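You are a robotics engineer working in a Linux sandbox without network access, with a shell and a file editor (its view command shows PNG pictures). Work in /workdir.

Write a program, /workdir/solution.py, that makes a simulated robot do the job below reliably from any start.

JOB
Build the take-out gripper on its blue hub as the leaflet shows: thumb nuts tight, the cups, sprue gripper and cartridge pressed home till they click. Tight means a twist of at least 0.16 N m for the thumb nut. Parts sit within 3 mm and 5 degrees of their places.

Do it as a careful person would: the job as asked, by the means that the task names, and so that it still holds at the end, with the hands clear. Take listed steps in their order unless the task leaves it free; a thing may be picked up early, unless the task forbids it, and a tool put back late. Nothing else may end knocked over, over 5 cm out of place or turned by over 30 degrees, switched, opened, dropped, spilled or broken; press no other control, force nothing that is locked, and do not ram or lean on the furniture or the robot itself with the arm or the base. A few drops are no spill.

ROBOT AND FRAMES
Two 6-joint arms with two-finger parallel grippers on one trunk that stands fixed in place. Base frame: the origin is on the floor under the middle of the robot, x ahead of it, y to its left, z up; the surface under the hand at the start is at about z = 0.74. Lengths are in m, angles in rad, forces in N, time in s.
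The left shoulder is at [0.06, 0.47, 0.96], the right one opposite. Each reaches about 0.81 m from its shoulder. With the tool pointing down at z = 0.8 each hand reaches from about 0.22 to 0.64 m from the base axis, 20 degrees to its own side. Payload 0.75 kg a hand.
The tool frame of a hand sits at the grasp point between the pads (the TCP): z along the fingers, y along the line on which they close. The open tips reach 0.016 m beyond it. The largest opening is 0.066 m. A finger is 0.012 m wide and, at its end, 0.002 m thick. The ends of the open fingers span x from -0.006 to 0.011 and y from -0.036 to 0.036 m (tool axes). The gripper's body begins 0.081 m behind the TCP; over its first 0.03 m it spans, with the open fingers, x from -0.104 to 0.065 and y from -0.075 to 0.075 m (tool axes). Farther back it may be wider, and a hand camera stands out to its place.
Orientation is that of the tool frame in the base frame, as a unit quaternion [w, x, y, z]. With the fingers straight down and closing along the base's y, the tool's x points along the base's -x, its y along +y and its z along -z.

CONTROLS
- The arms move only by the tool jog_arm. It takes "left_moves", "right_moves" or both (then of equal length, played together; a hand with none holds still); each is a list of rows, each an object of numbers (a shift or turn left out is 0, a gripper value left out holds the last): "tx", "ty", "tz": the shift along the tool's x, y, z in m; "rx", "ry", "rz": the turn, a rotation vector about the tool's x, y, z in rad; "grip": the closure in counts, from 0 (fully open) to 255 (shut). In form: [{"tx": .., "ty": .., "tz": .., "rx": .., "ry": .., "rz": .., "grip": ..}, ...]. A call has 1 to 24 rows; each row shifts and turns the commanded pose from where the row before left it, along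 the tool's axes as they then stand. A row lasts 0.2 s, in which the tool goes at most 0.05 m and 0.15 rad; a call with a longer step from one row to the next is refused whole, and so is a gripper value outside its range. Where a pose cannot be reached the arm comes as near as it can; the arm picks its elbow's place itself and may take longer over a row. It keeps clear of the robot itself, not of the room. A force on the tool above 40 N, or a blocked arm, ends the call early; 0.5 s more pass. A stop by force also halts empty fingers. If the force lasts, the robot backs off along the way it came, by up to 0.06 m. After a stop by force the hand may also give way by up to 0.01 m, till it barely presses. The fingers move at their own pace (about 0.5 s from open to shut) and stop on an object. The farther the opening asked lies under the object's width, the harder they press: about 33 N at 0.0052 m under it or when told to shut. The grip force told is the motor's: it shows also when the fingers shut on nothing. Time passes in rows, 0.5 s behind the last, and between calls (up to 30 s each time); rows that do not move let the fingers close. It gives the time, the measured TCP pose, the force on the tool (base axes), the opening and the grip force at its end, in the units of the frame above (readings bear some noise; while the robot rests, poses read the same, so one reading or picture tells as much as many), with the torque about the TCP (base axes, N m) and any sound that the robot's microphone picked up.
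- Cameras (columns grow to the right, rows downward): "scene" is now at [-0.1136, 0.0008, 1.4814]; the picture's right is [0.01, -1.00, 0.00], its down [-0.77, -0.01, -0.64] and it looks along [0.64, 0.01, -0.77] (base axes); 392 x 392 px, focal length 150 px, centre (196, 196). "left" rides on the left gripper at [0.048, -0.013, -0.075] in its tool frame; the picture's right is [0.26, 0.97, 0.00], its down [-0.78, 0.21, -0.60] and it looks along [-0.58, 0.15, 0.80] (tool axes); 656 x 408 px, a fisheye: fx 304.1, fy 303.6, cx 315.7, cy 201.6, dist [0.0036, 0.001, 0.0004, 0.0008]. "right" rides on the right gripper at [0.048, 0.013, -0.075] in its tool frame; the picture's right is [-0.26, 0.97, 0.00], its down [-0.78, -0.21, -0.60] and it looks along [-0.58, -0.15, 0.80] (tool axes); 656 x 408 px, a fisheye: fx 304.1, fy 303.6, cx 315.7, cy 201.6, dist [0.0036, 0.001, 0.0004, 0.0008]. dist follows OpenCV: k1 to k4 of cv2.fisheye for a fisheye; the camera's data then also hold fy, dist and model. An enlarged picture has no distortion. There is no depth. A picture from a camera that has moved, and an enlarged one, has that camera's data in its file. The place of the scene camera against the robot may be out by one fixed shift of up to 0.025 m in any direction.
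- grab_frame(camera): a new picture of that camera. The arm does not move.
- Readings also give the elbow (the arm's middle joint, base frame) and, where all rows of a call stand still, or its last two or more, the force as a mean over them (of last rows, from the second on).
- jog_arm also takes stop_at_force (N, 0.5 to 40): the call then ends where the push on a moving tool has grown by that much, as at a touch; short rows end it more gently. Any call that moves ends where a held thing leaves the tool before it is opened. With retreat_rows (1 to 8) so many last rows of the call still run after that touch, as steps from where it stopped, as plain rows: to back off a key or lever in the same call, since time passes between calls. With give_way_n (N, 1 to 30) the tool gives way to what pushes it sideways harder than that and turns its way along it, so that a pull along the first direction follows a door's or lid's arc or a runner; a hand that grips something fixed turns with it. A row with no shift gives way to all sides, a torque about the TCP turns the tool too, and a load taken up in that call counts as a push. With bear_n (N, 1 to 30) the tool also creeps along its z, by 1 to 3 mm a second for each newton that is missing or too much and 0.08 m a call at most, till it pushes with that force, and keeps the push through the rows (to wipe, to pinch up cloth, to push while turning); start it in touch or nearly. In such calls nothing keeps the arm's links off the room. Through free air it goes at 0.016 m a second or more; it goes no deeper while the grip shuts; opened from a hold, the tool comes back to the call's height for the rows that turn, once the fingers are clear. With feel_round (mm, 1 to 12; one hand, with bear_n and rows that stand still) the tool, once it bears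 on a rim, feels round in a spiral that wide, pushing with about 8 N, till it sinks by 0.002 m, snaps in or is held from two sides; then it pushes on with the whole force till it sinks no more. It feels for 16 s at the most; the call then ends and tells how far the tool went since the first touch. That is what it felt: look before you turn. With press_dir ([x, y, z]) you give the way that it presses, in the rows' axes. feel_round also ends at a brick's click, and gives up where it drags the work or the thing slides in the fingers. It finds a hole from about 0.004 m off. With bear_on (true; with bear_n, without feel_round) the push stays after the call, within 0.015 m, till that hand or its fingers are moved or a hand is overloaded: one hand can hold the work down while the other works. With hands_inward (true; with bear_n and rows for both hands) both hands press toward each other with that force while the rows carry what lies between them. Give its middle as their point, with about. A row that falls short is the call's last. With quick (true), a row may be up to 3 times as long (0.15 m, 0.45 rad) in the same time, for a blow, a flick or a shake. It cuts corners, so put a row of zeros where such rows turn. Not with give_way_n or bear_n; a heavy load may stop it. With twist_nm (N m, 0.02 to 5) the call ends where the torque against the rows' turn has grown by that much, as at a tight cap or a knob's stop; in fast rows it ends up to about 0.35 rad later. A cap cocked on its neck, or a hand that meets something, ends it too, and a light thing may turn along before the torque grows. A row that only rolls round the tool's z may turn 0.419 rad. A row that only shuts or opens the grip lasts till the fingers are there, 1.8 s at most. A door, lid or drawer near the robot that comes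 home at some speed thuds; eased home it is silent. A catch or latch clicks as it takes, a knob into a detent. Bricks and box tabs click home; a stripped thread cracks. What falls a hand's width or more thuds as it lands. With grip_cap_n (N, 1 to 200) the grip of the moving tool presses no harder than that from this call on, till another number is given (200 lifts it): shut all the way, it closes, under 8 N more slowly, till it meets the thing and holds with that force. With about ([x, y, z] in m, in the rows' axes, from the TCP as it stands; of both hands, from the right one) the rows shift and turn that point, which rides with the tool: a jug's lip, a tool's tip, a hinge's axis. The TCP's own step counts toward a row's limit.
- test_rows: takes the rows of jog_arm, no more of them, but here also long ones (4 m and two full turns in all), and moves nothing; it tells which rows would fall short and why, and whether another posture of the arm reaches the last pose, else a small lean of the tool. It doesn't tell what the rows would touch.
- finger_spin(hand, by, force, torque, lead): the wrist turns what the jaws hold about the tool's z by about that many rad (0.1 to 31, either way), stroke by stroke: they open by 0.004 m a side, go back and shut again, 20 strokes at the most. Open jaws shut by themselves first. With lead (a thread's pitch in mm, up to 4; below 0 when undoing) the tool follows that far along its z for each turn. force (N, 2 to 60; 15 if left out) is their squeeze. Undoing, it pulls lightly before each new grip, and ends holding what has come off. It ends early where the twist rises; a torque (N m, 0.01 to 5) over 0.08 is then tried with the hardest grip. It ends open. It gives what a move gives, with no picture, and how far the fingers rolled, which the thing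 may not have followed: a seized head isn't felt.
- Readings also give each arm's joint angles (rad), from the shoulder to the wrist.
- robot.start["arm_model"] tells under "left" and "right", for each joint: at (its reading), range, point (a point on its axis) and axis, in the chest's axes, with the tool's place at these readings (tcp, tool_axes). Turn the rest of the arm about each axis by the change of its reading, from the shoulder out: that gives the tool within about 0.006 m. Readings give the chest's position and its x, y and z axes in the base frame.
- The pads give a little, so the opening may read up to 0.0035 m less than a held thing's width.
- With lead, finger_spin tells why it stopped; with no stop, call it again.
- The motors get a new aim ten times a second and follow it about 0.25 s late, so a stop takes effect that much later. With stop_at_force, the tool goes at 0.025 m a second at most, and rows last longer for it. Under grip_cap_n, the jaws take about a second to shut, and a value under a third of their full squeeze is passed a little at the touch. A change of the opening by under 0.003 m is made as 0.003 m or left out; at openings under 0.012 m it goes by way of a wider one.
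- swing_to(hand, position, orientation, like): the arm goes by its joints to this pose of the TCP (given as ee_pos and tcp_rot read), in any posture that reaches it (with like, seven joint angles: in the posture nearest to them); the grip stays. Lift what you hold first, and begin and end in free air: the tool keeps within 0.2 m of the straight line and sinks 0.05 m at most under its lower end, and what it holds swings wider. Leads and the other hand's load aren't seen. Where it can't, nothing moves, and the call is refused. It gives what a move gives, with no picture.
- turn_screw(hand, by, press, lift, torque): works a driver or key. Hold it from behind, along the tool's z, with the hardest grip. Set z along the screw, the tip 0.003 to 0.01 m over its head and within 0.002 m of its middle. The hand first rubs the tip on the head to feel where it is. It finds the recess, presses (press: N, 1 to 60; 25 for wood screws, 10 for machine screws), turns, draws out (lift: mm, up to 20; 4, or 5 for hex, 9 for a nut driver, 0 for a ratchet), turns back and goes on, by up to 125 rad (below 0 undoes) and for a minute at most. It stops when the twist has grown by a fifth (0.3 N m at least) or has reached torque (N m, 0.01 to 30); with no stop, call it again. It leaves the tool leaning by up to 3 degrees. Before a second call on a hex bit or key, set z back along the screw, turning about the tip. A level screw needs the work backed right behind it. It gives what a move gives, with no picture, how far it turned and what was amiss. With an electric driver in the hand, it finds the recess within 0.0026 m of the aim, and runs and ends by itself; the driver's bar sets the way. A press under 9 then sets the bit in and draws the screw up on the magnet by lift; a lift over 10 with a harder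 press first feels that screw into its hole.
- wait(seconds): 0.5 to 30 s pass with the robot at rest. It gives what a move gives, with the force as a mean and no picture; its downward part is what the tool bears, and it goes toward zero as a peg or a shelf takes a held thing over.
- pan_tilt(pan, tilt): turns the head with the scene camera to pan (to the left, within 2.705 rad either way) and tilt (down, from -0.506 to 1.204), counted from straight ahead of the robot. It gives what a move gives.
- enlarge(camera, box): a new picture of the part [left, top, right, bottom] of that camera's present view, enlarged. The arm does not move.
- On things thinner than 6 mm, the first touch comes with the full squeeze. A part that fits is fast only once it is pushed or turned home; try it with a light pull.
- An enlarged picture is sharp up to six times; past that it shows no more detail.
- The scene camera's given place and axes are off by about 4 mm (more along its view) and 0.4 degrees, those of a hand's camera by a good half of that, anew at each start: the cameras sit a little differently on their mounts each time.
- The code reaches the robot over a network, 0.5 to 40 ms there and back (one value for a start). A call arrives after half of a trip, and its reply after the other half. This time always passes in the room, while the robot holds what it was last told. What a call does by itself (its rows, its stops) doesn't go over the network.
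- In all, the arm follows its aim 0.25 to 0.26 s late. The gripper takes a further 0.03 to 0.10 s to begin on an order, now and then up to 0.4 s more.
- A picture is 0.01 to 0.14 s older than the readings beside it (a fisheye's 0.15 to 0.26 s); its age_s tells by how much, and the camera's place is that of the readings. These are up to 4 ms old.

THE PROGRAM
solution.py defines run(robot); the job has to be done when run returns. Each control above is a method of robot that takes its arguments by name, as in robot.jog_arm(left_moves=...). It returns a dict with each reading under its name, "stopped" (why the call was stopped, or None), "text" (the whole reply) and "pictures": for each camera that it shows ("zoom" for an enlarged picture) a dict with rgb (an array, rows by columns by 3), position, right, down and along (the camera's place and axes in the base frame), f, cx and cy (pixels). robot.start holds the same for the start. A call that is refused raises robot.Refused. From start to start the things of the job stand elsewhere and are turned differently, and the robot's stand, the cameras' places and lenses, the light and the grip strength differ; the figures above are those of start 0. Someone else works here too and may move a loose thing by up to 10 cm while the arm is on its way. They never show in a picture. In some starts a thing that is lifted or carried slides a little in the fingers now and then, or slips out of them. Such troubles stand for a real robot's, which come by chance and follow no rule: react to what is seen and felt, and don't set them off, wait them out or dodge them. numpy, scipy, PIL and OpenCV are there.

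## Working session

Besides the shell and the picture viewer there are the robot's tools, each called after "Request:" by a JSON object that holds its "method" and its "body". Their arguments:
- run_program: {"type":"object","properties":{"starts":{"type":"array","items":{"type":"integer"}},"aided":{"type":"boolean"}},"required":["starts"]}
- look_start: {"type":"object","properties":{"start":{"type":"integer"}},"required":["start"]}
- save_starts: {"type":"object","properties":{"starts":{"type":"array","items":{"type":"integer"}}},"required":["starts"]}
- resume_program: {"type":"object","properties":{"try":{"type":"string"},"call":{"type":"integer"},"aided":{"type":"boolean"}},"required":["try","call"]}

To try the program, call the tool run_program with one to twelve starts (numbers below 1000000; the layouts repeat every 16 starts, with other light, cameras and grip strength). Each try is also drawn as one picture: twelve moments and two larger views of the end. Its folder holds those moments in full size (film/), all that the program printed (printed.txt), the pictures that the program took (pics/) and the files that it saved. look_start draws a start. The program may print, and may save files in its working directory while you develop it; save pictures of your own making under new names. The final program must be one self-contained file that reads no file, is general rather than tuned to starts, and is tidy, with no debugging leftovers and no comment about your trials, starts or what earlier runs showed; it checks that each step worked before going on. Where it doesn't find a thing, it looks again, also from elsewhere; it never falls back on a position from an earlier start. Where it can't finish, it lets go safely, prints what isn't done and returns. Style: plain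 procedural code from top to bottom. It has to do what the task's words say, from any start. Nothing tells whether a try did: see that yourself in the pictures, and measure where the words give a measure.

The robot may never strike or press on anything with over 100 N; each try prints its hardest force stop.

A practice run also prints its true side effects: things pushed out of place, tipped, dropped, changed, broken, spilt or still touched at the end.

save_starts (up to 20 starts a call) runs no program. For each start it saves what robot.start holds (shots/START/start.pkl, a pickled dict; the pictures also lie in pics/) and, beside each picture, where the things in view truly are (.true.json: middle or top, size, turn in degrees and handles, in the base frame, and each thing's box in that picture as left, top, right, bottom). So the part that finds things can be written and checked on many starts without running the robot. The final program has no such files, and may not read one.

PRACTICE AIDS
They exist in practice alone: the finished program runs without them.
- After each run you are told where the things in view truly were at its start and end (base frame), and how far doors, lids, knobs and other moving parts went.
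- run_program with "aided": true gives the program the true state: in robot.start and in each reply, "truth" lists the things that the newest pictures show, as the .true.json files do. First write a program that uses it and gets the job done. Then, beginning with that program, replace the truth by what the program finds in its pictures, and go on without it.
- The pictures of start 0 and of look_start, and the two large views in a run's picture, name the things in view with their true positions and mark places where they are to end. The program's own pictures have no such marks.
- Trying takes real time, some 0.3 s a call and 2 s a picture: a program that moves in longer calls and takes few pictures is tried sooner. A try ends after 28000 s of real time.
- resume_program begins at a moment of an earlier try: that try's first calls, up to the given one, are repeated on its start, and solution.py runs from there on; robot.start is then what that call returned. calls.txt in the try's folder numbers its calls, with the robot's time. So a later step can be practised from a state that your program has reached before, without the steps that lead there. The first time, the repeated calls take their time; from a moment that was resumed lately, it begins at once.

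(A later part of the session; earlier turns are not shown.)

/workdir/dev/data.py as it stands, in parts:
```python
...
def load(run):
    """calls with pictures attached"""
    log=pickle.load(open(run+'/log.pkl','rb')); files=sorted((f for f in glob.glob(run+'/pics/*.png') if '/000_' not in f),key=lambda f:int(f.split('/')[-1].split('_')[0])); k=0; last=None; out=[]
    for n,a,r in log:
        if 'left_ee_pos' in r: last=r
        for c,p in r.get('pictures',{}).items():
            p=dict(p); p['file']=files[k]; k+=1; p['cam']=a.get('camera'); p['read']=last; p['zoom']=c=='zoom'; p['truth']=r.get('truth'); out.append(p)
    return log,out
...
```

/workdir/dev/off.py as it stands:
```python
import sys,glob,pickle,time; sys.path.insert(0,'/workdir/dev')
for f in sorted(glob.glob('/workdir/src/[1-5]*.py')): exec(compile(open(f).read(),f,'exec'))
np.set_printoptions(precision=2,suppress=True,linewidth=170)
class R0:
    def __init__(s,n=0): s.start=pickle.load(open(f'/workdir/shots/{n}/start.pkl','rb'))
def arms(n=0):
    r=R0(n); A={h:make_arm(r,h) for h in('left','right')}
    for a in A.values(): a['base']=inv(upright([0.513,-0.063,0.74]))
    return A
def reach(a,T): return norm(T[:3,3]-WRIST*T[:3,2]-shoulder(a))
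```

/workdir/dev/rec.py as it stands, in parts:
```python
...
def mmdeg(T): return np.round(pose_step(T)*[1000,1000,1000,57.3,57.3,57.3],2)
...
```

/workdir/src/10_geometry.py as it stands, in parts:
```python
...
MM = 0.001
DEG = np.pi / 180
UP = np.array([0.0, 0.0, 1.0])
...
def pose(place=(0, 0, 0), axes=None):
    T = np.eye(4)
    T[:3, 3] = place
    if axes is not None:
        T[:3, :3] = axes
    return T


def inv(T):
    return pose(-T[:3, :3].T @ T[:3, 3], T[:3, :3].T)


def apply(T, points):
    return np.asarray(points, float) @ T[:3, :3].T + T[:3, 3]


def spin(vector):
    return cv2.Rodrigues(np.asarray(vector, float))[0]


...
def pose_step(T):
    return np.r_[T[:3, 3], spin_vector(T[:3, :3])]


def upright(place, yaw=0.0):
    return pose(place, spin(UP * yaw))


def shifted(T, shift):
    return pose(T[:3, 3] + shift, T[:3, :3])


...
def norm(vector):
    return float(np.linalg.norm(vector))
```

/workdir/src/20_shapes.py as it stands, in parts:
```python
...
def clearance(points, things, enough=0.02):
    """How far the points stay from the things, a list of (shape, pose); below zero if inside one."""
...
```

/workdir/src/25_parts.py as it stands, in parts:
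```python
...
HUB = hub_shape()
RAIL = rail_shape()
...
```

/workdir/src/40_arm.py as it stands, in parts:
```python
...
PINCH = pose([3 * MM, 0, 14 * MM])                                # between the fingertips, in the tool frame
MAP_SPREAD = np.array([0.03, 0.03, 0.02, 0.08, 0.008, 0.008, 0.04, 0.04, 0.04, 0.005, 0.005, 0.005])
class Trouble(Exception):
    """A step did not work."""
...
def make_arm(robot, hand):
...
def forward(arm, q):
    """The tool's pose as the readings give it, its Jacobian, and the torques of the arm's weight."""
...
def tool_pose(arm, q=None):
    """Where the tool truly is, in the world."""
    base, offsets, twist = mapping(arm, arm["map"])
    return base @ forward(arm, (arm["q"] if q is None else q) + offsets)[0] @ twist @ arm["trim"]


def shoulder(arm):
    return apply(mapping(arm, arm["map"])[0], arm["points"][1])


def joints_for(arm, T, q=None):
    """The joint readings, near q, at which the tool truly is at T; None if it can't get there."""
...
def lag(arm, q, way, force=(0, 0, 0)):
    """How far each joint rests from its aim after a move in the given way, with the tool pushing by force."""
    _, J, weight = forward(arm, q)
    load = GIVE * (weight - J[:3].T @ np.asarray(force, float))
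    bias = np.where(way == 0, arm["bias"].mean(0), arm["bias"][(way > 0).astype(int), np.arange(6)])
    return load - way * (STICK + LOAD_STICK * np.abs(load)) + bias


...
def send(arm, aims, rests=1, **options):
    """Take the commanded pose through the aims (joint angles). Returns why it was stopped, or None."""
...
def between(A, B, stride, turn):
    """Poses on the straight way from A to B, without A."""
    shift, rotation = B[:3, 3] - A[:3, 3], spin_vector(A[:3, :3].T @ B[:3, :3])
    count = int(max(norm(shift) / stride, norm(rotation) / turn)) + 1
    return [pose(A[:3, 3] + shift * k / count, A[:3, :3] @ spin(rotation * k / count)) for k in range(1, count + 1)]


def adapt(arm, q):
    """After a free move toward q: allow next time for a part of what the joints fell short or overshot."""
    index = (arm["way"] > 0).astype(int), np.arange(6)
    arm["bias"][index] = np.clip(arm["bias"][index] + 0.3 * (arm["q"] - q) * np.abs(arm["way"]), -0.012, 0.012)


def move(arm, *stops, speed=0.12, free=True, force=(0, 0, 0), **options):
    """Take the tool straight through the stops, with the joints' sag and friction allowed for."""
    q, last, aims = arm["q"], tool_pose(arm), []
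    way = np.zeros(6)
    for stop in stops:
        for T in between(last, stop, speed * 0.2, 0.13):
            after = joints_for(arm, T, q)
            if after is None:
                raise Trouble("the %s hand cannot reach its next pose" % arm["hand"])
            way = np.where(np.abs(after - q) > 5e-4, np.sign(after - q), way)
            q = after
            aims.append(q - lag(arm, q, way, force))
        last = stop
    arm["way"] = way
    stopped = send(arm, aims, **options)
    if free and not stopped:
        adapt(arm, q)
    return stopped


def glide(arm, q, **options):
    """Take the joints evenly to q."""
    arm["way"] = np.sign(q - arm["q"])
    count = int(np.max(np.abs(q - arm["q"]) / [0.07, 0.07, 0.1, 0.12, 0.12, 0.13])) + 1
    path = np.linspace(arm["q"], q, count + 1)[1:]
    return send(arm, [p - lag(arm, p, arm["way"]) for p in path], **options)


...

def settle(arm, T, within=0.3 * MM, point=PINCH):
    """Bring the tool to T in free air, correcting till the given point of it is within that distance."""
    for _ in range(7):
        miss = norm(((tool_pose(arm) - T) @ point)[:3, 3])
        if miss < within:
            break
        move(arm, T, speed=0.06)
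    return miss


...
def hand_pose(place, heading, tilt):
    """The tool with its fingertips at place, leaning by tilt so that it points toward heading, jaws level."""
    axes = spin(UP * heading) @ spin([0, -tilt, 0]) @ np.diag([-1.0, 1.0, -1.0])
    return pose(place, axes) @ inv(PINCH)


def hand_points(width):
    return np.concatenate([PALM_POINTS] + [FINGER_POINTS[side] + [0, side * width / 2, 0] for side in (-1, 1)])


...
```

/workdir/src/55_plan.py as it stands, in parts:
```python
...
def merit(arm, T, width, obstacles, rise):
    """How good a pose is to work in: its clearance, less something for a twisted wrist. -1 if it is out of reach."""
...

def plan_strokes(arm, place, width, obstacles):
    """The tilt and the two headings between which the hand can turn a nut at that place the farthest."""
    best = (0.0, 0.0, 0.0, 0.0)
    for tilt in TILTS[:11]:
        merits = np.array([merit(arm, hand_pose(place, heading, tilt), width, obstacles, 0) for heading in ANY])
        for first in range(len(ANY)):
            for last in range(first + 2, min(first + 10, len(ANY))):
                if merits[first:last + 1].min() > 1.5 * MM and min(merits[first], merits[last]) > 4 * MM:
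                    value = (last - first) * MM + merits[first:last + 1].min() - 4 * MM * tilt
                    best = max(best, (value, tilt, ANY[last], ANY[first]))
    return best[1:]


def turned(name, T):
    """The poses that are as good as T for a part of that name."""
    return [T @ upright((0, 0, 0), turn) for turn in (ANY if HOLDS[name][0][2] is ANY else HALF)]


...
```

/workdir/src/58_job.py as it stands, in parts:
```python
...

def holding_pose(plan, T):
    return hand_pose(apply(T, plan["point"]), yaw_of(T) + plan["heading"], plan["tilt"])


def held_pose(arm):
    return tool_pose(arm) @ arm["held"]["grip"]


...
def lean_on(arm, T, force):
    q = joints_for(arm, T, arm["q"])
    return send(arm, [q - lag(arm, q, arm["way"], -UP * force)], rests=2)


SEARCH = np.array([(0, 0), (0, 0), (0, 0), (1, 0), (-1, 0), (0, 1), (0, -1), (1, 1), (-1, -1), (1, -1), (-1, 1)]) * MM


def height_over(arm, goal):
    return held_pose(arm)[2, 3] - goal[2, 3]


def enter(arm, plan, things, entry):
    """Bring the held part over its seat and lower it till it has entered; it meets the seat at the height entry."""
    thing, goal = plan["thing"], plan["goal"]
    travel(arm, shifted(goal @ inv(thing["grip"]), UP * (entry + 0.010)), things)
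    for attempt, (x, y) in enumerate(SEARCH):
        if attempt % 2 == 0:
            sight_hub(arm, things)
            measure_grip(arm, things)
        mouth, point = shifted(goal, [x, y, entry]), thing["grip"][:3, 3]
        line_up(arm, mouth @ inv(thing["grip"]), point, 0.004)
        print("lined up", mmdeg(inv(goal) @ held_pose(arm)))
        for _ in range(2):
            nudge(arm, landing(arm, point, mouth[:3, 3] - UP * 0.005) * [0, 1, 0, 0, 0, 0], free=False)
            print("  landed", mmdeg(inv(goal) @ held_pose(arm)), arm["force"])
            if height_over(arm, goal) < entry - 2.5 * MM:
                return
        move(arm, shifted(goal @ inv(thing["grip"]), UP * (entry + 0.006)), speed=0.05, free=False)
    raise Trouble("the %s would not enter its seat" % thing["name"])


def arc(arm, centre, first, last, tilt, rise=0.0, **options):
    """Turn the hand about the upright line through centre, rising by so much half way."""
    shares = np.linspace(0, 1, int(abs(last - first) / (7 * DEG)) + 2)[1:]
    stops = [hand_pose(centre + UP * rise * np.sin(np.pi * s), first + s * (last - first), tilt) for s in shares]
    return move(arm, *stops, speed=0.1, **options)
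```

Request:
{"method": "run_program", "body": {"starts": [0,1,2,3], "aided": true}}

```text
start 0: the program ran to its end; ended at 253 s after 159 calls; force stops 0; side effects: none; picture: runs/019_start0/film.png
truly, at the start (base frame, m): cup rail middle [0.547, 0.144, 0.771], turned -85.0 degrees; cup rail middle [0.592, 0.13, 0.771], turned -87.0 degrees; thumb nut middle [0.424, 0.143, 0.747], turned -73.0 degrees; suction cup middle [0.513, -0.211, 0.763], turned -86.0 degrees; suction cup middle [0.518, -0.275, 0.763], turned -86.0 degrees; thumb nut middle [0.487, 0.082, 0.747], turned -64.0 degrees; suction cup middle [0.577, -0.207, 0.763], turned -86.0 degrees; suction cup middle [0.581, -0.271, 0.763], turned -86.0 degrees; sprue gripper middle [0.375, -0.142, 0.78], turned -89.0 degrees; vacuum cartridge middle [0.376, -0.21, 0.771], turned -89.0 degrees; parts block middle [0.376, -0.176, 0.749], turned -89.0 degrees; peg board middle [0.547, -0.241, 0.748], turned -86.0 degrees
truly, at the end (base frame, m): cup rail middle [0.547, 0.144, 0.771], turned -85.0 degrees; cup rail middle [0.592, 0.13, 0.771], turned -87.0 degrees; thumb nut middle [0.424, 0.143, 0.747], turned -73.0 degrees; suction cup middle [0.513, -0.211, 0.763], turned -86.0 degrees; suction cup middle [0.518, -0.275, 0.763], turned -86.0 degrees; thumb nut middle [0.487, 0.082, 0.747], turned -64.0 degrees; suction cup middle [0.577, -0.207, 0.763], turned -86.0 degrees; suction cup middle [0.581, -0.271, 0.763], turned -86.0 degrees; sprue gripper middle [0.375, -0.142, 0.78], turned -89.0 degrees; vacuum cartridge middle [0.376, -0.21, 0.771], turned -89.0 degrees; parts block middle [0.376, -0.176, 0.749], turned -89.0 degrees; scrap tray middle [0.525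, 0.44, 0.755], turned -90.0 degrees; peg board middle [0.547, -0.241, 0.748], turned -86.0 degrees; filter block middle [0.485, 0.565, 0.749], turned -90.0 degrees
3 -0.03  0.05  0.02]
right 0.95 [ 0.94  0.61  0.69  0.13 -0.19 -0.12] [ 0.46  0.27  0.52  0.06 -0.15 -0.02]
right 0.95 [ 0.47  0.5   0.04 -0.1  -0.07  0.03] [ 0.24  0.31  0.06 -0.07 -0.05  0.03]
[  5.76  -3.76   0.21  -4.24  -2.2   -0.01  30.27  22.49 -20.93  -3.3    3.76  -0.32]
  [26] 0.95 [-0.03 -0.39  0.37 -0.02 -0.15 -0.03]
  [29] 0.91 [ 1.04 -0.07 -0.04  0.2  -0.3   0.05]
  [32] 0.93 [ 0.7  -0.14  0.24  0.   -0.26 -0.01]
  [35] 0.90 [ 0.42  0.11  0.02 -0.01 -0.1  -0.05]
  [38] 0.92 [ 0.56  0.03  0.4   0.09 -0.22 -0.03]
  [41] 0.93 [-0.02 -0.65  0.19 -0.1  -0.18  0.08]
  [44] 0.98 [-0.43 -0.23 -0.31 -0.07 -0.04  0.01]
  [47] 0.87 [ 0.31 -0.3   0.38 -0.03 -0.03  0.  ]
  [50] 0.94 [ 0.24  0.08  0.17  0.02 -0.17 -0.07]
  [53] 0.89 [-0.3  -0.38 -0.29 -0.02  0.02  0.  ]
  [56] 0.92 [ 0.04 -0.15  0.32 -0.17 -0.07 -0.02]
  [59] 0.93 [-0.29  0.02 -0.   -0.03  0.05  0.04]
  [62] 0.95 [ 0.36 -0.06  0.12  0.04 -0.32  0.01]
  [65] 0.95 [-0.31 -0.51  0.35  0.03 -0.02 -0.05]
  [68] 0.97 [ 0.48 -0.23  0.43  0.   -0.2   0.  ]
  [71] 0.91 [ 0.22 -0.29 -0.25 -0.22 -0.28 -0.04]
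  [74] 0.93 [ 0.22  0.13  0.39  0.03 -0.35  0.  ]
  [77] 0.97 [ 0.02 -0.38  0.44 -0.08 -0.02  0.02]
  [80] 0.90 [-0.62  0.05  0.33  0.05  0.   -0.02]
  [83] 0.90 [ 0.49 -0.11  0.09 -0.06 -0.39  0.03]
  [86] 0.88 [-1.14 -0.04 -1.   -0.16 -0.02 -0.06]
  [89] 0.93 [ 0.08  0.33 -0.39 -0.21 -0.08 -0.11]
  [92] 0.95 [-0.1  -0.62 -0.32 -0.07 -0.28  0.07]
  [95] 0.98 [ 0.21 -0.2   0.51  0.03  0.03 -0.08]
  [98] 0.97 [-0.47  0.21 -0.2  -0.01 -0.05 -0.06]
  [101] 0.87 [-0.34  0.36 -0.18 -0.08 -0.08 -0.01]
  [104] 0.96 [-0.31  0.14 -0.04 -0.    0.06 -0.1 ]
  [107] 0.77 [ 0.02 -0.07  0.41 -0.03  0.09 -0.07]
  [110] 0.91 [-0.74  0.94 -1.17 -0.1   0.06 -0.06]
  [113] 0.93 [-0.53  0.23  0.12 -0.08 -0.07  0.01]
  [118] 0.86 [ 0.27  0.65 -0.04  0.15 -0.06  0.02]
  [121] 0.97 [ 0.3   0.15 -0.17  0.08 -0.01 -0.05]
  [124] 0.91 [ 0.23  0.22 -0.34  0.08  0.05 -0.04]
  [127] 0.87 [-0.08  0.47  0.08 -0.    0.01  0.01]
  [130] 0.86 [ 0.2  -0.05 -0.28  0.09  0.02 -0.01]
  [133] 0.92 [-0.22 -0.18 -0.38 -0.11  0.22  0.09]
  [136] 0.98 [-0.1   0.25 -0.    0.14  0.    0.02]
  [139] 0.76 [ 0.08 -0.23 -0.56 -0.04  0.03 -0.03]
  [142] 0.92 [ 0.16  0.17 -0.23  0.1   0.03  0.04]
  [145] 0.93 [ 0.01  0.06 -0.1  -0.03 -0.03 -0.01]
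  [148] 0.95 [ 0.04  0.06 -0.19  0.17  0.1  -0.  ]
  [151] 0.90 [ 0.28 -1.04  0.3  -0.16 -0.15 -0.11]
  [154] 0.86 [ 0.05 -0.1  -0.16 -0.03  0.   -0.05]
  [157] 0.85 [ 0.01  0.09 -0.11  0.03  0.11 -0.01]

start 1: the program ran to its end; ended at 246 s after 159 calls; force stops 0; side effects: none; picture: runs/019_start1/film.png
truly, at the start (base frame, m): cup rail middle [0.408, 0.115, 0.771], turned -93.0 degrees; cup rail middle [0.574, 0.17, 0.771], turned -60.0 degrees; thumb nut middle [0.459, 0.183, 0.747], turned -91.0 degrees; suction cup middle [0.498, -0.185, 0.763], turned -86.0 degrees; suction cup middle [0.503, -0.249, 0.763], turned -86.0 degrees; thumb nut middle [0.486, 0.082, 0.747], turned -71.0 degrees; suction cup middle [0.562, -0.18, 0.763], turned -86.0 degrees; suction cup middle [0.567, -0.244, 0.763], turned -86.0 degrees; sprue gripper middle [0.345, -0.186, 0.78], turned -72.0 degrees; vacuum cartridge middle [0.365, -0.251, 0.771], turned -72.0 degrees; parts block middle [0.355, -0.219, 0.749], turned -72.0 degrees; peg board middle [0.532, -0.215, 0.748], turned -86.0 degrees
truly, at the end (base frame, m): cup rail middle [0.408, 0.115, 0.771], turned -93.0 degrees; cup rail middle [0.574, 0.17, 0.771], turned -60.0 degrees; thumb nut middle [0.459, 0.183, 0.747], turned -91.0 degrees; suction cup middle [0.503, -0.249, 0.763], turned -86.0 degrees; thumb nut middle [0.486, 0.082, 0.747], turned -71.0 degrees; suction cup middle [0.567, -0.244, 0.763], turned -86.0 degrees; sprue gripper middle [0.345, -0.186, 0.78], turned -72.0 degrees; vacuum cartridge middle [0.365, -0.251, 0.771], turned -72.0 degrees; parts block middle [0.355, -0.219, 0.749], turned -72.0 degrees; scrap tray middle [0.525, 0.44, 0.755], turned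 -90.0 degrees; peg board middle [0.532, -0.215, 0.748], turned -86.0 degrees; filter block middle [0.485, 0.565, 0.749], turned -90.0 degrees
4 -0.03  0.   -0.03]
right 0.92 [-0.13  0.11 -0.71  0.07 -0.11 -0.07] [-0.11  0.03 -0.26 -0.01  0.    0.01]
right 0.94 [-0.15 -0.26  0.07 -0.03 -0.04  0.06] [-0.02 -0.13  0.03 -0.01 -0.03  0.03]
[ -8.64   7.2   -0.08  10.38   0.44   0.98 -27.5  -16.54 -23.27   0.79   2.4   -0.36]
  [26] 0.96 [ 0.24 -0.3   0.5  -0.03 -0.14  0.08]
  [29] 0.88 [ 0.47  0.01 -0.21  0.03 -0.14 -0.02]
  [32] 0.96 [ 0.26 -0.11 -0.13  0.05 -0.06  0.08]
  [35] 0.90 [ 0.06  0.11  0.08  0.    0.03 -0.01]
  [38] 0.93 [ 0.1  -0.08  0.11  0.03 -0.04  0.08]
  [41] 0.97 [ 0.32 -0.26  0.19 -0.03 -0.16  0.03]
  [44] 0.98 [ 0.14 -0.13  0.6  -0.03 -0.    0.01]
  [47] 0.91 [-0.01 -0.12  0.    0.02 -0.02 -0.02]
  [50] 0.94 [ 0.13 -0.27  0.01  0.01  0.02  0.04]
  [53] 0.88 [-0.01 -0.17  0.1  -0.04  0.15 -0.  ]
  [56] 0.92 [ 0.36 -0.54  0.24 -0.17 -0.12  0.07]
  [59] 0.96 [ 0.16 -0.12  0.45 -0.04 -0.06  0.05]
  [62] 0.93 [ 0.27  0.03 -0.11 -0.   -0.05  0.07]
  [65] 0.95 [ 0.38 -0.02 -0.   -0.01 -0.06  0.08]
  [68] 0.91 [ 0.45 -0.19 -0.02 -0.13 -0.17  0.06]
  [71] 0.91 [ 0.53 -0.3   0.32  0.03 -0.09  0.05]
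  [74] 0.95 [ 0.28 -0.22  0.46 -0.13 -0.14  0.02]
  [77] 0.93 [ 0.3  -0.32  0.74  0.04 -0.11 -0.04]
  [80] 0.90 [ 0.1   0.04 -0.   -0.01 -0.13  0.05]
  [83] 0.88 [-0.32 -0.12 -0.03 -0.04  0.3   0.01]
  [86] 0.86 [-0.32 -0.27  1.19 -0.07 -0.12 -0.02]
  [89] 0.94 [ 0.39  0.08 -0.34 -0.09  0.07  0.03]
  [92] 0.96 [ 0.39 -0.46  0.35 -0.04 -0.1   0.02]
  [95] 0.99 [ 0.29 -0.04  0.52 -0.12 -0.13  0.08]
  [98] 0.97 [-0.09 -0.24  1.02  0.08 -0.01  0.07]
  [101] 0.88 [ 0.1  -0.25  0.99  0.02 -0.04  0.03]
  [104] 0.97 [-0.05 -0.27  0.42 -0.   -0.08  0.1 ]
  [107] 0.84 [ 0.11  0.07  0.58  0.01 -0.11  0.02]
  [110] 0.90 [-0.53 -0.04  0.29  0.01  0.01  0.06]
  [113] 0.94 [ 0.04 -0.03  0.76  0.03 -0.1   0.04]
  [118] 0.90 [ 0.18  0.35 -0.31  0.1  -0.04 -0.04]
  [121] 0.84 [ 0.13  0.22 -0.05 -0.04 -0.04 -0.12]
  [124] 0.86 [ 0.12  0.26 -0.54  0.02  0.03 -0.03]
  [127] 0.87 [-0.01 -0.05  0.05  0.03 -0.02 -0.02]
  [130] 0.79 [ 0.2   0.07 -0.13  0.05  0.03  0.02]
  [133] 0.90 [-0.22 -0.2  -0.4  -0.07  0.16  0.08]
  [136] 0.97 [-0.04  0.12  0.07  0.03 -0.03  0.01]
  [139] 0.71 [-0.06 -0.08 -0.31 -0.1   0.15  0.01]
  [142] 0.85 [ 0.19  0.37 -0.62  0.05 -0.01 -0.06]
  [145] 0.94 [-0.08  0.14 -0.17 -0.01  0.   -0.01]
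  [148] 0.92 [ 0.12  0.09 -0.02  0.08  0.04  0.  ]
  [151] 0.92 [ 0.25 -0.14 -0.16 -0.14 -0.05 -0.02]
  [154] 0.87 [ 0.11 -0.08 -0.04 -0.04 -0.02 -0.02]
  [157] 0.77 [ 0.46 -0.21 -0.02 -0.05 -0.01 -0.08]

start 2: the program ran to its end; ended at 245 s after 158 calls; force stops 0; side effects: none; picture: runs/019_start2/film.png
truly, at the start (base frame, m): cup rail middle [0.527, 0.109, 0.771], turned -92.0 degrees; cup rail middle [0.574, 0.119, 0.771], turned -96.0 degrees; thumb nut middle [0.563, 0.216, 0.747], turned -123.0 degrees; suction cup middle [0.529, -0.275, 0.763], turned -89.0 degrees; suction cup middle [0.53, -0.339, 0.763], turned -89.0 degrees; thumb nut middle [0.35, 0.025, 0.747], turned -60.0 degrees; suction cup middle [0.593, -0.274, 0.763], turned -89.0 degrees; suction cup middle [0.594, -0.338, 0.763], turned -89.0 degrees; sprue gripper middle [0.391, -0.199, 0.78], turned -77.0 degrees; vacuum cartridge middle [0.407, -0.265, 0.771], turned -77.0 degrees; parts block middle [0.399, -0.232, 0.749], turned -77.0 degrees; peg board middle [0.561, -0.307, 0.748], turned -89.0 degrees
truly, at the end (base frame, m): cup rail middle [0.527, 0.109, 0.771], turned -92.0 degrees; cup rail middle [0.574, 0.119, 0.771], turned -96.0 degrees; thumb nut middle [0.563, 0.216, 0.747], turned -123.0 degrees; suction cup middle [0.529, -0.275, 0.763], turned -89.0 degrees; suction cup middle [0.53, -0.339, 0.763], turned -89.0 degrees; thumb nut middle [0.35, 0.025, 0.747], turned -60.0 degrees; suction cup middle [0.593, -0.274, 0.763], turned -89.0 degrees; suction cup middle [0.594, -0.338, 0.763], turned -89.0 degrees; sprue gripper middle [0.391, -0.199, 0.78], turned -77.0 degrees; vacuum cartridge middle [0.407, -0.265, 0.771],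 turned -77.0 degrees; parts block middle [0.399, -0.232, 0.749], turned -77.0 degrees; scrap tray middle [0.525, 0.44, 0.755], turned -90.0 degrees; peg board middle [0.561, -0.307, 0.748], turned -89.0 degrees; filter middle [0.485, 0.565, 0.771], turned -90.0 degrees; filter block middle [0.485, 0.565, 0.749], turned -90.0 degrees
  -0.05  0.06  0.01]
right 0.94 [ 0.65  0.45  0.07  0.17 -0.21  0.01] [ 0.25  0.26  0.21  0.06 -0.11  0.02]
right 0.94 [ 0.26 -0.02  0.07 -0.05 -0.09  0.02] [ 0.16 -0.02  0.06 -0.04 -0.06  0.02]
[ -2.42  -1.05   0.03  -2.26  -2.42   0.7   15.66 -11.81  12.58  -1.77   4.14   0.2 ]
  [26] 0.96 [ 0.37 -0.3   0.38 -0.1  -0.11 -0.02]
  [29] 0.86 [ 0.69  0.2   0.32  0.09 -0.27  0.05]
  [32] 0.93 [ 0.59 -0.02  0.46  0.02 -0.21  0.02]
  [35] 0.89 [ 0.12  0.    0.31  0.02 -0.13  0.02]
  [38] 0.93 [ 0.56 -0.02  0.47  0.1  -0.23  0.04]
  [41] 0.97 [ 0.15 -0.34  0.03 -0.09 -0.19 -0.01]
  [44] 0.98 [-0.07 -0.26 -0.18 -0.08 -0.1  -0.03]
  [47] 0.87 [ 0.29 -0.08  0.2  -0.04 -0.06  0.06]
  [50] 0.94 [ 0.26 -0.03  0.36  0.03 -0.13 -0.05]
  [53] 0.88 [ 0.14 -0.18  0.1  -0.08 -0.03  0.08]
  [56] 0.95 [ 0.38 -0.4   0.45 -0.18 -0.13  0.04]
  [59] 0.96 [-0.07 -0.11 -0.06 -0.05 -0.04  0.02]
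  [62] 0.92 [ 0.55  0.19  0.34 -0.02 -0.32  0.07]
  [65] 0.92 [ 0.5   0.13  0.17  0.01 -0.17  0.04]
  [68] 0.91 [ 0.32 -0.23 -0.08 -0.15 -0.3   0.02]
  [71] 0.90 [ 0.32  0.1   0.41  0.   -0.27 -0.01]
  [74] 0.96 [ 0.32 -0.19  0.38 -0.13 -0.1   0.02]
  [77] 0.91 [-0.06 -0.33  0.47  0.05 -0.05  0.03]
  [80] 0.85 [ 0.33  0.01  0.18 -0.11 -0.24  0.05]
  [83] 0.87 [-0.29 -0.2  -0.01 -0.12  0.2   0.01]
  [86] 0.93 [-0.68 -0.08 -0.67 -0.21 -0.11 -0.07]
  [89] 0.93 [ 0.16  0.19 -0.31 -0.09 -0.08 -0.1 ]
  [92] 0.95 [-0.11 -0.23 -0.07 -0.14 -0.25  0.08]
  [95] 0.98 [ 0.3  -0.09  0.39 -0.13 -0.03 -0.05]
  [98] 0.97 [-0.59  0.13  0.71  0.08 -0.25 -0.03]
  [101] 0.94 [-0.28  0.16  0.07 -0.11 -0.11 -0.02]
  [104] 0.96 [-0.01 -0.02  0.07 -0.07 -0.04 -0.  ]
  [107] 0.76 [-0.49 -0.5   0.3  -0.09  0.05 -0.14]
  [110] 0.93 [-0.38  0.47 -0.97 -0.09  0.09 -0.09]
  [113] 0.97 [-0.33  0.21 -0.04 -0.11 -0.12 -0.04]
  [118] 0.92 [-0.46  0.55 -1.36  0.1   0.03 -0.  ]
  [121] 0.92 [-0.35  0.51 -0.25  0.09  0.03  0.01]
  [124] 0.86 [-0.07  0.38 -0.41  0.06  0.1  -0.02]
  [127] 0.93 [ 0.35  0.23 -0.33 -0.01  0.07 -0.02]
  [130] 0.93 [ 0.08 -0.23  0.24  0.04 -0.11 -0.01]
  [133] 0.93 [-0.14  0.16 -0.34  0.02  0.06  0.03]
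  [136] 0.86 [-0.17  0.58 -0.6   0.06  0.09  0.05]
  [139] 0.93 [-0.5  -0.33 -0.44 -0.07  0.18  0.11]
  [142] 0.97 [ 0.06  0.33 -0.47  0.01  0.11  0.01]
  [145] 0.82 [-0.27 -0.26 -0.4  -0.07  0.03  0.05]
  [148] 0.88 [-0.03  0.4  -0.51  0.11  0.08  0.02]
  [151] 0.97 [-0.76  0.36 -0.78  0.06  0.08  0.08]
  [154] 0.95 [-0.02  0.4  -0.41  0.05  0.2   0.03]
  [157] 0.93 [-0.57  0.79 -1.22  0.03  0.1   0.03]

start 3: the program ran to its end; ended at 251 s after 158 calls; force stops 0; side effects: none; picture: runs/019_start3/film.png
truly, at the start (base frame, m): cup rail middle [0.539, 0.147, 0.771], turned -100.0 degrees; cup rail middle [0.591, 0.136, 0.771], turned -96.0 degrees; thumb nut middle [0.383, 0.169, 0.747], turned -113.0 degrees; suction cup middle [0.588, -0.274, 0.763], turned -66.0 degrees; suction cup middle [0.614, -0.332, 0.763], turned -66.0 degrees; thumb nut middle [0.399, -0.003, 0.747], turned -121.0 degrees; suction cup middle [0.646, -0.248, 0.763], turned -66.0 degrees; suction cup middle [0.672, -0.306, 0.763], turned -66.0 degrees; sprue gripper middle [0.424, -0.145, 0.78], turned -74.0 degrees; vacuum cartridge middle [0.443, -0.211, 0.771], turned -74.0 degrees; parts block middle [0.434, -0.178, 0.749], turned -74.0 degrees; peg board middle [0.63, -0.29, 0.748], turned -66.0 degrees
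truly, at the end (base frame, m): cup rail middle [0.539, 0.147, 0.771], turned -100.0 degrees; cup rail middle [0.591, 0.136, 0.771], turned -96.0 degrees; thumb nut middle [0.383, 0.169, 0.747], turned -113.0 degrees; suction cup middle [0.588, -0.274, 0.763], turned -66.0 degrees; suction cup middle [0.614, -0.332, 0.763], turned -66.0 degrees; thumb nut middle [0.399, -0.003, 0.747], turned -121.0 degrees; suction cup middle [0.646, -0.248, 0.763], turned -66.0 degrees; suction cup middle [0.672, -0.306, 0.763], turned -66.0 degrees; sprue gripper middle [0.424, -0.145, 0.78], turned -74.0 degrees; vacuum cartridge middle [0.443, -0.211, 0.771], turned -74.0 degrees; parts block middle [0.434, -0.178, 0.749], turned -74.0 degrees; scrap tray middle [0.525, 0.44, 0.755], turned -90.0 degrees; filter block middle [0.485, 0.565, 0.749], turned -90.0 degrees
1 -0.03 -0.    0.  ]
right 0.94 [ 0.76  0.08 -0.36  0.19 -0.08 -0.01] [ 0.14 -0.    0.01  0.01 -0.03  0.  ]
right 0.91 [ 0.21 -0.03 -0.13 -0.04 -0.11  0.01] [ 0.12 -0.03 -0.05 -0.03 -0.07  0.01]
[-10.62   8.35  -0.12  13.32  -0.54   0.33 -37.03 -19.1    9.55  -1.05   2.41   0.15]
  [26] 0.95 [ 0.19 -0.06  0.15 -0.09 -0.13  0.03]
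  [29] 0.94 [ 0.01 -0.05  0.05  0.03 -0.14 -0.05]
  [32] 0.89 [ 0.03 -0.2   0.02 -0.01 -0.02  0.01]
  [35] 0.91 [ 0.29  0.07  0.02 -0.   -0.15 -0.  ]
  [38] 0.96 [ 0.36 -0.13  0.26 -0.05 -0.2   0.05]
  [41] 0.97 [-0.07 -0.07  0.06 -0.05 -0.1  -0.04]
  [44] 0.86 [ 0.25 -0.29  0.05 -0.05 -0.1   0.06]
  [47] 0.93 [ 0.08 -0.19  0.23 -0.02 -0.08  0.02]
  [50] 0.88 [-0.2  -0.06  0.    0.01  0.1   0.02]
  [53] 0.89 [ 0.15 -0.29  0.27 -0.15 -0.19  0.05]
  [56] 0.91 [ 0.09 -0.18  0.02  0.01 -0.15 -0.01]
  [59] 0.96 [ 0.04 -0.    0.17 -0.07 -0.07  0.02]
  [62] 0.91 [ 0.49 -0.09  0.05 -0.   -0.15  0.  ]
  [65] 0.93 [ 0.14 -0.13  0.09  0.01 -0.16 -0.  ]
  [68] 0.91 [ 0.24 -0.04 -0.08 -0.09 -0.19 -0.04]
  [71] 0.91 [ 0.17 -0.14 -0.04  0.03 -0.25  0.03]
  [74] 0.96 [-0.   -0.29  0.27 -0.14 -0.17  0.08]
  [77] 0.87 [ 0.08 -0.08  0.53  0.01 -0.09  0.02]
  [80] 0.82 [ 0.35  0.11  0.03 -0.07 -0.24 -0.04]
  [83] 0.83 [-0.48 -0.46 -0.16 -0.17  0.3  -0.05]
  [86] 0.85 [-0.34 -0.34  0.24 -0.16 -0.08  0.03]
  [89] 0.87 [ 0.29  0.08 -0.33 -0.08  0.01 -0.05]
  [92] 0.94 [ 0.26 -0.28 -0.11 -0.09 -0.27  0.05]
  [95] 0.97 [ 0.34  0.07  0.44 -0.08 -0.09 -0.01]
  [98] 0.93 [ 0.01  0.08  0.37  0.1  -0.2   0.05]
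  [101] 0.90 [-0.06  0.1   0.46 -0.08 -0.13  0.11]
  [104] 0.96 [-0.01  0.09  0.04 -0.07 -0.1  -0.02]
  [107] 0.83 [ 0.4   0.2   0.96 -0.07 -0.18  0.04]
  [110] 0.90 [-0.01  0.45 -0.18 -0.09 -0.07  0.  ]
  [113] 0.93 [ 0.38 -0.05  0.2  -0.12 -0.09  0.09]
  [118] 0.93 [ 0.05  0.02 -0.49  0.15 -0.06  0.04]
  [121] 0.97 [-0.18  0.31 -0.01  0.06 -0.14  0.05]
  [124] 0.91 [ 0.02  0.23 -0.5   0.04 -0.03  0.08]
  [127] 0.91 [ 0.41  0.02 -0.19  0.04  0.    0.05]
  [130] 0.87 [ 0.4  -0.07  0.25 -0.03 -0.01 -0.01]
  [133] 0.91 [-0.03  0.06 -0.04  0.04 -0.05  0.01]
  [136] 0.84 [-0.24 -0.16 -0.47  0.1  -0.04  0.07]
  [139] 0.86 [-0.42 -0.59 -0.78 -0.17  0.23  0.08]
  [142] 0.98 [ 0.17  0.05 -0.41  0.01  0.02  0.13]
  [145] 0.75 [-0.25 -0.12 -0.43 -0.04  0.17  0.07]
  [148] 0.93 [-0.05  0.26 -0.22  0.16 -0.06  0.07]
  [151] 0.93 [-0.12 -0.21  0.21  0.04  0.    0.11]
  [154] 0.96 [-0.27  0.16 -0.57  0.13  0.01  0.03]
  [157] 0.91 [ 0.22 -0.08 -0.74 -0.07  0.08  0.09]
```

```bash
cd /workdir; cat >> dev/rec.py <<'EOF'
import builtins
say=builtins.print
def print(*a,**k):
    with open('dbg.txt','a') as f: builtins.print(*a,file=f,**k)
EOF
cat > dev/t14.py <<'EOF'
exec(open('/workdir/dev/off.py').read())
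from scipy.optimize import least_squares
class S: pass
def data(n,h):
    out,start=pickle.load(open(f'/workdir/runs/019_start{n}/cal.pkl','rb')); r=S(); r.start=start
    a=make_arm(r,h); a['base']=inv(upright([0.513,-0.063,0.74]))
    return a,[o for o in out if o[0]==h]
def model(a,v,q,way):
    w=forward(a,q)[2]
    off=np.r_[0,v[4:9]]+np.r_[0,v[12:16],0]*w+v[19:25]*way
    return upright(v[:3],v[3])@a['base']@forward(a,q+off)[0]@pose(v[16:19],spin(v[9:12]))
def fitm(a,D,spread,mean):
    def res(v):
        e=[np.linalg.cholesky(np.linalg.inv(C+np.diag([0.2*MM]*3+[0.05*DEG]*3)**2)).T@pose_step(inv(T)@model(a,v,q,way)) for _,q,T,C,_,way,_ in D]
        return np.concatenate(e+[(v-mean)/spread])
    v=mean.copy()
    for _ in range(3):
        e=res(v); J=np.array([(res(v+s)-e)/1e-7 for s in 1e-7*np.eye(len(v))]).T; v=v-np.linalg.lstsq(J,e,rcond=None)[0]
    return v,np.sqrt(np.diag(np.linalg.inv(J.T@J)))
def errs(a,v,D): return np.array([((model(a,v,q,way)-T)@PINCH)[:3,3] for _,q,T,C,_,way,_ in D])*1000
E=1e-8
if __name__=='__main__':
  for h in('right','left'):
    for n in range(4):
        a,D=data(n,h)
        for name,sp in (('plain',[E]*13),('flex',[.005]*4+[E]*9),('flex+t',[.005]*4+[.001]*3+[E]*6),('all',[.005]*4+[.001]*3+[.002]*6)):
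            v,sd=fitm(a,D,np.r_[MAP_SPREAD,sp],np.zeros(25)); e=errs(a,v,D)
            print(h,n,name,'rms near',e[:20].std(0),'far',e[20:].std(0) if h=='right' else '','flex',v[12:16]*1000,'t',v[16:19]*1000,*(['way',v[19:]*1000] if name=='all' else []))
        print('    base',v[:4]*1000,v[4:12]*1000)
EOF
python3 dev/t14.py
```

```text
right 0 plain rms near [0.15 0.21 0.32] far [0.17 0.29 0.52] flex [ 0.  0.  0. -0.] t [ 0.  0. -0.]
right 0 flex rms near [0.16 0.2  0.32] far [0.17 0.28 0.47] flex [-0.    2.06  3.63 -3.41] t [-0.  0. -0.]
right 0 flex+t rms near [0.15 0.19 0.32] far [0.16 0.27 0.47] flex [-0.02  2.08  3.8  -3.27] t [-0.    0.08  0.07]
right 0 all rms near [0.13 0.18 0.32] far [0.17 0.27 0.47] flex [-0.02  2.04  4.36 -3.08] t [-0.01  0.09 -0.  ] way [-0.11 -0.    0.09  0.07 -0.21 -0.16]
    base [ 6.9  -3.72  0.32 -9.47] [ -3.97  -3.49  31.77  22.47 -26.89  -4.39   0.45  -0.42]
right 1 plain rms near [0.1  0.17 0.25] far [0.18 0.15 0.41] flex [-0. -0. -0. -0.] t [ 0.  0. -0.]
right 1 flex rms near [0.09 0.17 0.25] far [0.18 0.14 0.42] flex [-0.06 -0.24 -0.2  -0.87] t [ 0.  0. -0.]
right 1 flex+t rms near [0.1  0.17 0.25] far [0.18 0.14 0.42] flex [-0.03 -0.36 -0.88 -1.22] t [ 0.02  0.06 -0.13]
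right 1 all rms near [0.1  0.18 0.24] far [0.17 0.12 0.38] flex [-0.17  0.26 -1.09 -1.48] t [ 0.03  0.04 -0.02] way [ 0.01  0.2  -0.07 -0.21 -0.   -0.03]
    base [-8.23  6.99 -0.76  8.26] [  0.62   0.87 -27.21 -15.9  -24.74  -0.02   1.34  -0.39]
right 2 plain rms near [0.08 0.15 0.26] far [0.26 0.31 0.46] flex [ 0.  0.  0. -0.] t [ 0. -0.  0.]
right 2 flex rms near [0.09 0.14 0.27] far [0.23 0.3  0.42] flex [-0.04  2.5   0.39 -4.31] t [ 0. -0.  0.]
right 2 flex+t rms near [0.09 0.13 0.27] far [0.23 0.3  0.41] flex [-0.07  2.63  1.09 -3.62] t [ 0.1  -0.01  0.34]
right 2 all rms near [0.08 0.14 0.27] far [0.22 0.31 0.4 ] flex [-0.12  2.84  1.5  -3.61] t [ 0.09 -0.01  0.32] way [-0.09  0.06  0.09 -0.03 -0.08 -0.15]
    base [-1.97 -1.12  0.38 -5.57] [ -2.06  -7.81  16.32 -11.79   9.1   -3.34   1.53   0.15]
right 3 plain rms near [0.13 0.15 0.16] far [0.15 0.23 0.34] flex [ 0.  0.  0. -0.] t [ 0.  0. -0.]
right 3 flex rms near [0.13 0.16 0.15] far [0.14 0.21 0.31] flex [ 0.    1.03  1.7  -2.7 ] t [ 0.  0. -0.]
right 3 flex+t rms near [0.12 0.17 0.15] far [0.14 0.18 0.31] flex [ 0.06  0.96  0.56 -2.77] t [0.24 0.06 0.13]
right 3 all rms near [0.12 0.17 0.15] far [0.14 0.18 0.3 ] flex [ 0.04  0.96  0.5  -2.67] t [0.22 0.05 0.14] way [-0.04  0.04 -0.01 -0.15  0.01 -0.17]
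    base [-9.97  8.45 -1.22 11.57] [ -4.19  -1.15 -36.2  -17.97   7.82  -1.86   0.91   0.12]
left 0 plain rms near [0.24 0.29 0.23] far  flex [-0. -0.  0.  0.] t [ 0.  0. -0.]
left 0 flex rms near [0.24 0.28 0.24] far  flex [-0.08 -0.48  2.17  1.75] t [ 0.  0. -0.]
left 0 flex+t rms near [0.19 0.23 0.25] far  flex [ 0.05 -0.83  0.34  1.02] t [ 0.33  0.05 -0.19]
left 0 all rms near [0.18 0.23 0.25] far  flex [ 0.01 -0.73 -0.16  1.33] t [ 0.33  0.04 -0.19] way [-0.02  0.02  0.01 -0.11  0.15  0.12]
    base [-2.3   4.5   0.95  4.61] [  0.95   4.47  13.16 -14.59 -11.38  -0.04   0.54   0.18]
left 1 plain rms near [0.16 0.13 0.21] far  flex [-0. -0.  0.  0.] t [ 0.  0. -0.]
left 1 flex rms near [0.15 0.11 0.21] far  flex [-0.03 -0.86  3.03  1.34] t [ 0.  0. -0.]
left 1 flex+t rms near [0.12 0.1  0.21] far  flex [ 0.06 -1.09  1.79  0.89] t [ 0.21  0.09 -0.13]
left 1 all rms near [0.12 0.1  0.21] far  flex [-0.02 -0.58  2.16  0.45] t [ 0.21  0.07 -0.2 ] way [0.02 0.12 0.1  0.13 0.18 0.  ]
    base [-13.86  -2.47   1.15  -7.18] [  2.96   3.76 -24.29 -42.54  34.17   0.95   1.19  -0.53]
left 2 plain rms near [0.13 0.21 0.32] far  flex [ 0. -0.  0. -0.] t [0. 0. 0.]
left 2 flex rms near [0.12 0.2  0.32] far  flex [ 0.    0.63  1.08 -3.35] t [ 0.  0. -0.]
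left 2 flex+t rms near [0.14 0.2  0.33] far  flex [ 0.13  0.32 -0.68 -3.8 ] t [ 0.33  0.02 -0.12]
left 2 all rms near [0.13 0.19 0.29] far  flex [ 0.14  0.19 -2.3  -3.08] t [ 0.43  0.04 -0.05] way [ 0.12 -0.18  0.01  0.19 -0.11  0.71]
    base [ 8.01  2.53  2.33 -0.27] [  4.91   1.36   2.75  43.97 -54.34  -1.65   0.69   0.85]
left 3 plain rms near [0.21 0.17 0.29] far  flex [ 0.  0.  0. -0.] t [ 0.  0. -0.]
left 3 flex rms near [0.2  0.16 0.27] far  flex [ 0.25 -0.46  3.95 -0.46] t [ 0.  0. -0.]
left 3 flex+t rms near [0.19 0.14 0.26] far  flex [ 0.35 -0.72  2.59 -0.5 ] t [0.29 0.08 0.  ]
left 3 all rms near [0.19 0.14 0.24] far  flex [ 0.37 -1.53  2.11  0.93] t [0.36 0.09 0.1 ] way [ 0.01 -0.27 -0.17  0.21  0.05  0.24]
    base [7.27 4.95 0.67 3.97] [-0.07 -1.11 14.95 45.84  3.34  2.92  0.19 -0.05]
```

```bash
cd /workdir; python3 - <<'EOF'
import re
s=open('src/40_arm.py').read()
a=s.index('def glide('); b=s.index('def settle(')
s=s[:a]+s[b:]
a=s.index('def move('); b=s.index('def settle(')
s=s[:a]+'''def move(arm, *stops, speed=0.12, free=True, push=0.0, **options):
    """Take the tool straight through the stops, the joints' sag and friction allowed for; then push down, if told."""
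    q, last, aims = arm["q"], tool_pose(arm), []
    way = np.zeros(6)
    for stop in stops:
        for T in between(last, stop, speed * 0.2, 0.13):
            after = joints_for(arm, T, q)
            if after is None:
                raise Trouble("the %s hand cannot reach its next pose" % arm["hand"])
            way = np.where(np.abs(after - q) > 5e-4, np.sign(after - q), way)
            q = after
            aims.append(q - lag(arm, q, way))
        last = stop
    arm["way"] = way
    stopped = send(arm, aims + [q - lag(arm, q, way, -UP * push * share) for share in (0.5, 1) if push], **options)
    if free and not stopped:
        adapt(arm, q)
    return stopped


'''+s[b:]
open('src/40_arm.py','w').write(s)
s=open('src/58_job.py').read()
a=s.index('SEARCH = '); b=s.index('def arc(')
s=s[:a]+'''def height_over(arm, goal):
    return held_pose(arm)[2, 3] - goal[2, 3]


def enter(arm, goal, entry):
    """Lower the held part till it has entered its seat, whose mouth lies entry above the goal.

    The same approach is rehearsed above the mouth to learn what the arm misses by. Where the part then
    lands on the rim, the mouth is less likely to be; the next try goes to the likeliest spot left."""
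    grip = arm["held"]["grip"]
    spots = np.array([(x, y, 0) for x in np.arange(-16, 17) for y in np.arange(-16, 17)]) * 0.25 * MM
    catches = np.exp(-(np.linalg.norm(spots[:, None] - spots, axis=2) / CAPTURE) ** 4)
    odds = 1 / (1 + np.sum(spots ** 2, 1) / MM ** 2) ** 2
    aside = np.cross(UP, goal[:3, 3] - shoulder(arm))
    aside *= 3 * MM / norm(aside)
    trim, rehearsing = np.zeros(3), True
    for attempt in range(36):
        spot = spots[np.argmax(catches @ odds)]
        mouth = shifted(goal, spot + trim + UP * entry) @ inv(grip)
        start = [shifted(mouth, UP * 0.009 + aside), shifted(mouth, UP * 0.005)]
        if rehearsing:
            move(arm, *start, shifted(mouth, UP * 0.003), speed=0.015, free=False, rests=2)
            miss = held_pose(arm)[:3, 3] - goal[:3, 3] - spot - UP * (entry + 0.003)
            trim -= 0.7 * miss
            rehearsing = attempt < 4 and norm(miss * [1, 1, 0.4]) > 0.7 * MM
            print("  rehearsed", miss * 1000)
            continue
        move(arm, *start, shifted(mouth, UP * -0.0015), speed=0.012, free=False, push=3, rests=2)
        landed = (held_pose(arm)[:3, 3] - goal[:3, 3]) * [1, 1, 0]
        print("  tried", spot * 1000, "landed", landed * 1000, height_over(arm, goal) * 1000, arm["force"])
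        if height_over(arm, goal) > entry - 3 * MM:
            lean_on(arm, shifted(mouth, UP * -0.0015), 7)
            print("     pushed", mmdeg(inv(goal) @ held_pose(arm)), arm["force"])
        if height_over(arm, goal) < entry - 3 * MM:
            return
        trim -= 0.4 * (landed - spot)
        odds *= 1 - 0.7 * np.exp(-(np.linalg.norm(spots - landed, axis=1) / CAPTURE) ** 4)
    raise Trouble("the %s would not enter its seat" % arm["held"]["name"])


'''+s[b:]
s=s.replace("def holding_pose(","CAPTURE = 1.0 * MM\n\n\ndef holding_pose(",1)
open('src/58_job.py','w').write(s)
s=open('src/55_plan.py').read()
a=s.index('def plan_strokes('); b=s.index('def turned(')
s=s[:a]+'''def plan_strokes(arm, place, width, obstacles):
    """The tilt and the two headings between which the hand can turn a nut at that place the farthest."""
    best, headings = (-1.0, 0.0, 0.0, 0.0), np.arange(-50, 136, 5) * DEG
    for tilt in np.arange(0, 31, 1.5) * DEG:
        merits = np.array([merit(arm, hand_pose(place, heading, tilt), width, obstacles, 0) for heading in headings])
        for first in range(len(headings)):
            for last in range(first + 3, min(first + 19, len(headings))):
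                value = (last - first) * 0.25 * MM + min(merits[first:last + 1].min(), 3 * MM) * 1.5 - 4 * MM * tilt
                best = max(best, (value, tilt, headings[last], headings[first]))
    return best[1:]


'''+s[b:]
open('src/55_plan.py','w').write(s)
EOF
cat > dev/t15.py <<'EOF'
exec(open('/workdir/dev/off.py').read())
np.set_printoptions(precision=1,suppress=True,linewidth=250)
a=arms(0)['right']
obs=[(HUB,np.eye(4))]+[(RAIL,pose([x,0,0.066])) for x in(.042,-.042)]
for d in (-0.006,0,0.006):
  a['base']=inv(upright([0.513+d,-0.063+d,0.74]))
  for x in (0.042,-0.042):
    t=time.time(); c=np.array([x,0,0.0975]); r=plan_strokes(a,c,0.0236,obs); print(d,x,np.array(r)/DEG,time.time()-t)
    print('   ',np.array([clearance(apply(hand_pose(c,h,r[0]),hand_points(0.0236)),obs) for h in np.arange(r[2],r[1]+.01,5*DEG)])*1000)
    print('   ',np.array([reach(a,hand_pose(c,h,r[0])) for h in np.arange(r[2],r[1]+.01,5*DEG)])*1000)
EOF
python3 dev/t15.py
```

```text
-0.006 0.042 [16.5 75.   0. ] 0.8436768054962158
    [5.8 5.7 5.7 5.8 5.4 4.3 3.7 2.7 3.  3.5 5.  5.7 5.8 5.7 5.7 5.8]
    [594.9 591.6 588.8 586.3 584.3 582.7 581.6 580.9 580.7 581.  581.8 583.1 584.8 586.9 589.5 592.4]
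-0.006 -0.042 [  0. 135.  45.] 2.369837999343872
    [6.2 6.2 6.2 6.2 6.2 6.2 6.2 6.2 6.2 6.2 6.2 6.2 6.2 6.2 6.2 6.2 6.2 6.2 6.2]
    [580.4 580.4 580.4 580.3 580.2 580.1 580.  579.9 579.7 579.5 579.3 579.1 578.9 578.7 578.4 578.2 578.  577.7 577.4]
0 0.042 [16.5 60.  15. ] 0.6738014221191406
    [5.8 5.4 4.3 3.7 2.7 3.  3.5 5.  5.7 5.8]
    [594.7 592.7 591.1 589.9 589.3 589.1 589.4 590.2 591.4 593.1]
0 -0.042 [  0. 135.  45.] 2.2735960483551025
    [6.2 6.2 6.2 6.2 6.2 6.2 6.2 6.2 6.2 6.2 6.2 6.2 6.2 6.2 6.2 6.2 6.2 6.2 6.2]
    [588.8 588.8 588.7 588.7 588.6 588.5 588.4 588.2 588.1 587.9 587.7 587.5 587.3 587.1 586.8 586.6 586.3 586.1 585.8]
0.006 0.042 [ 28.5  25.  -10. ] 0.5909109115600586
    [5.  5.  5.  5.  5.  5.  4.6 3.4]
    [593.6 586.6 580.1 574.2 569.  564.5 560.7 557.8]
0.006 -0.042 [  1.5 135.   45. ] 2.2793545722961426
    [6.2 6.1 6.1 6.2 6.1 6.1 6.2 6.1 6.1 6.2 6.1 6.1 6.2 6.1 6.1 6.2 6.1 6.1 6.2]
    [591.6 591.6 591.7 591.7 591.8 591.9 592.  592.1 592.2 592.4 592.6 592.7 592.9 593.1 593.3 593.6 593.8 594.  594.2]
```

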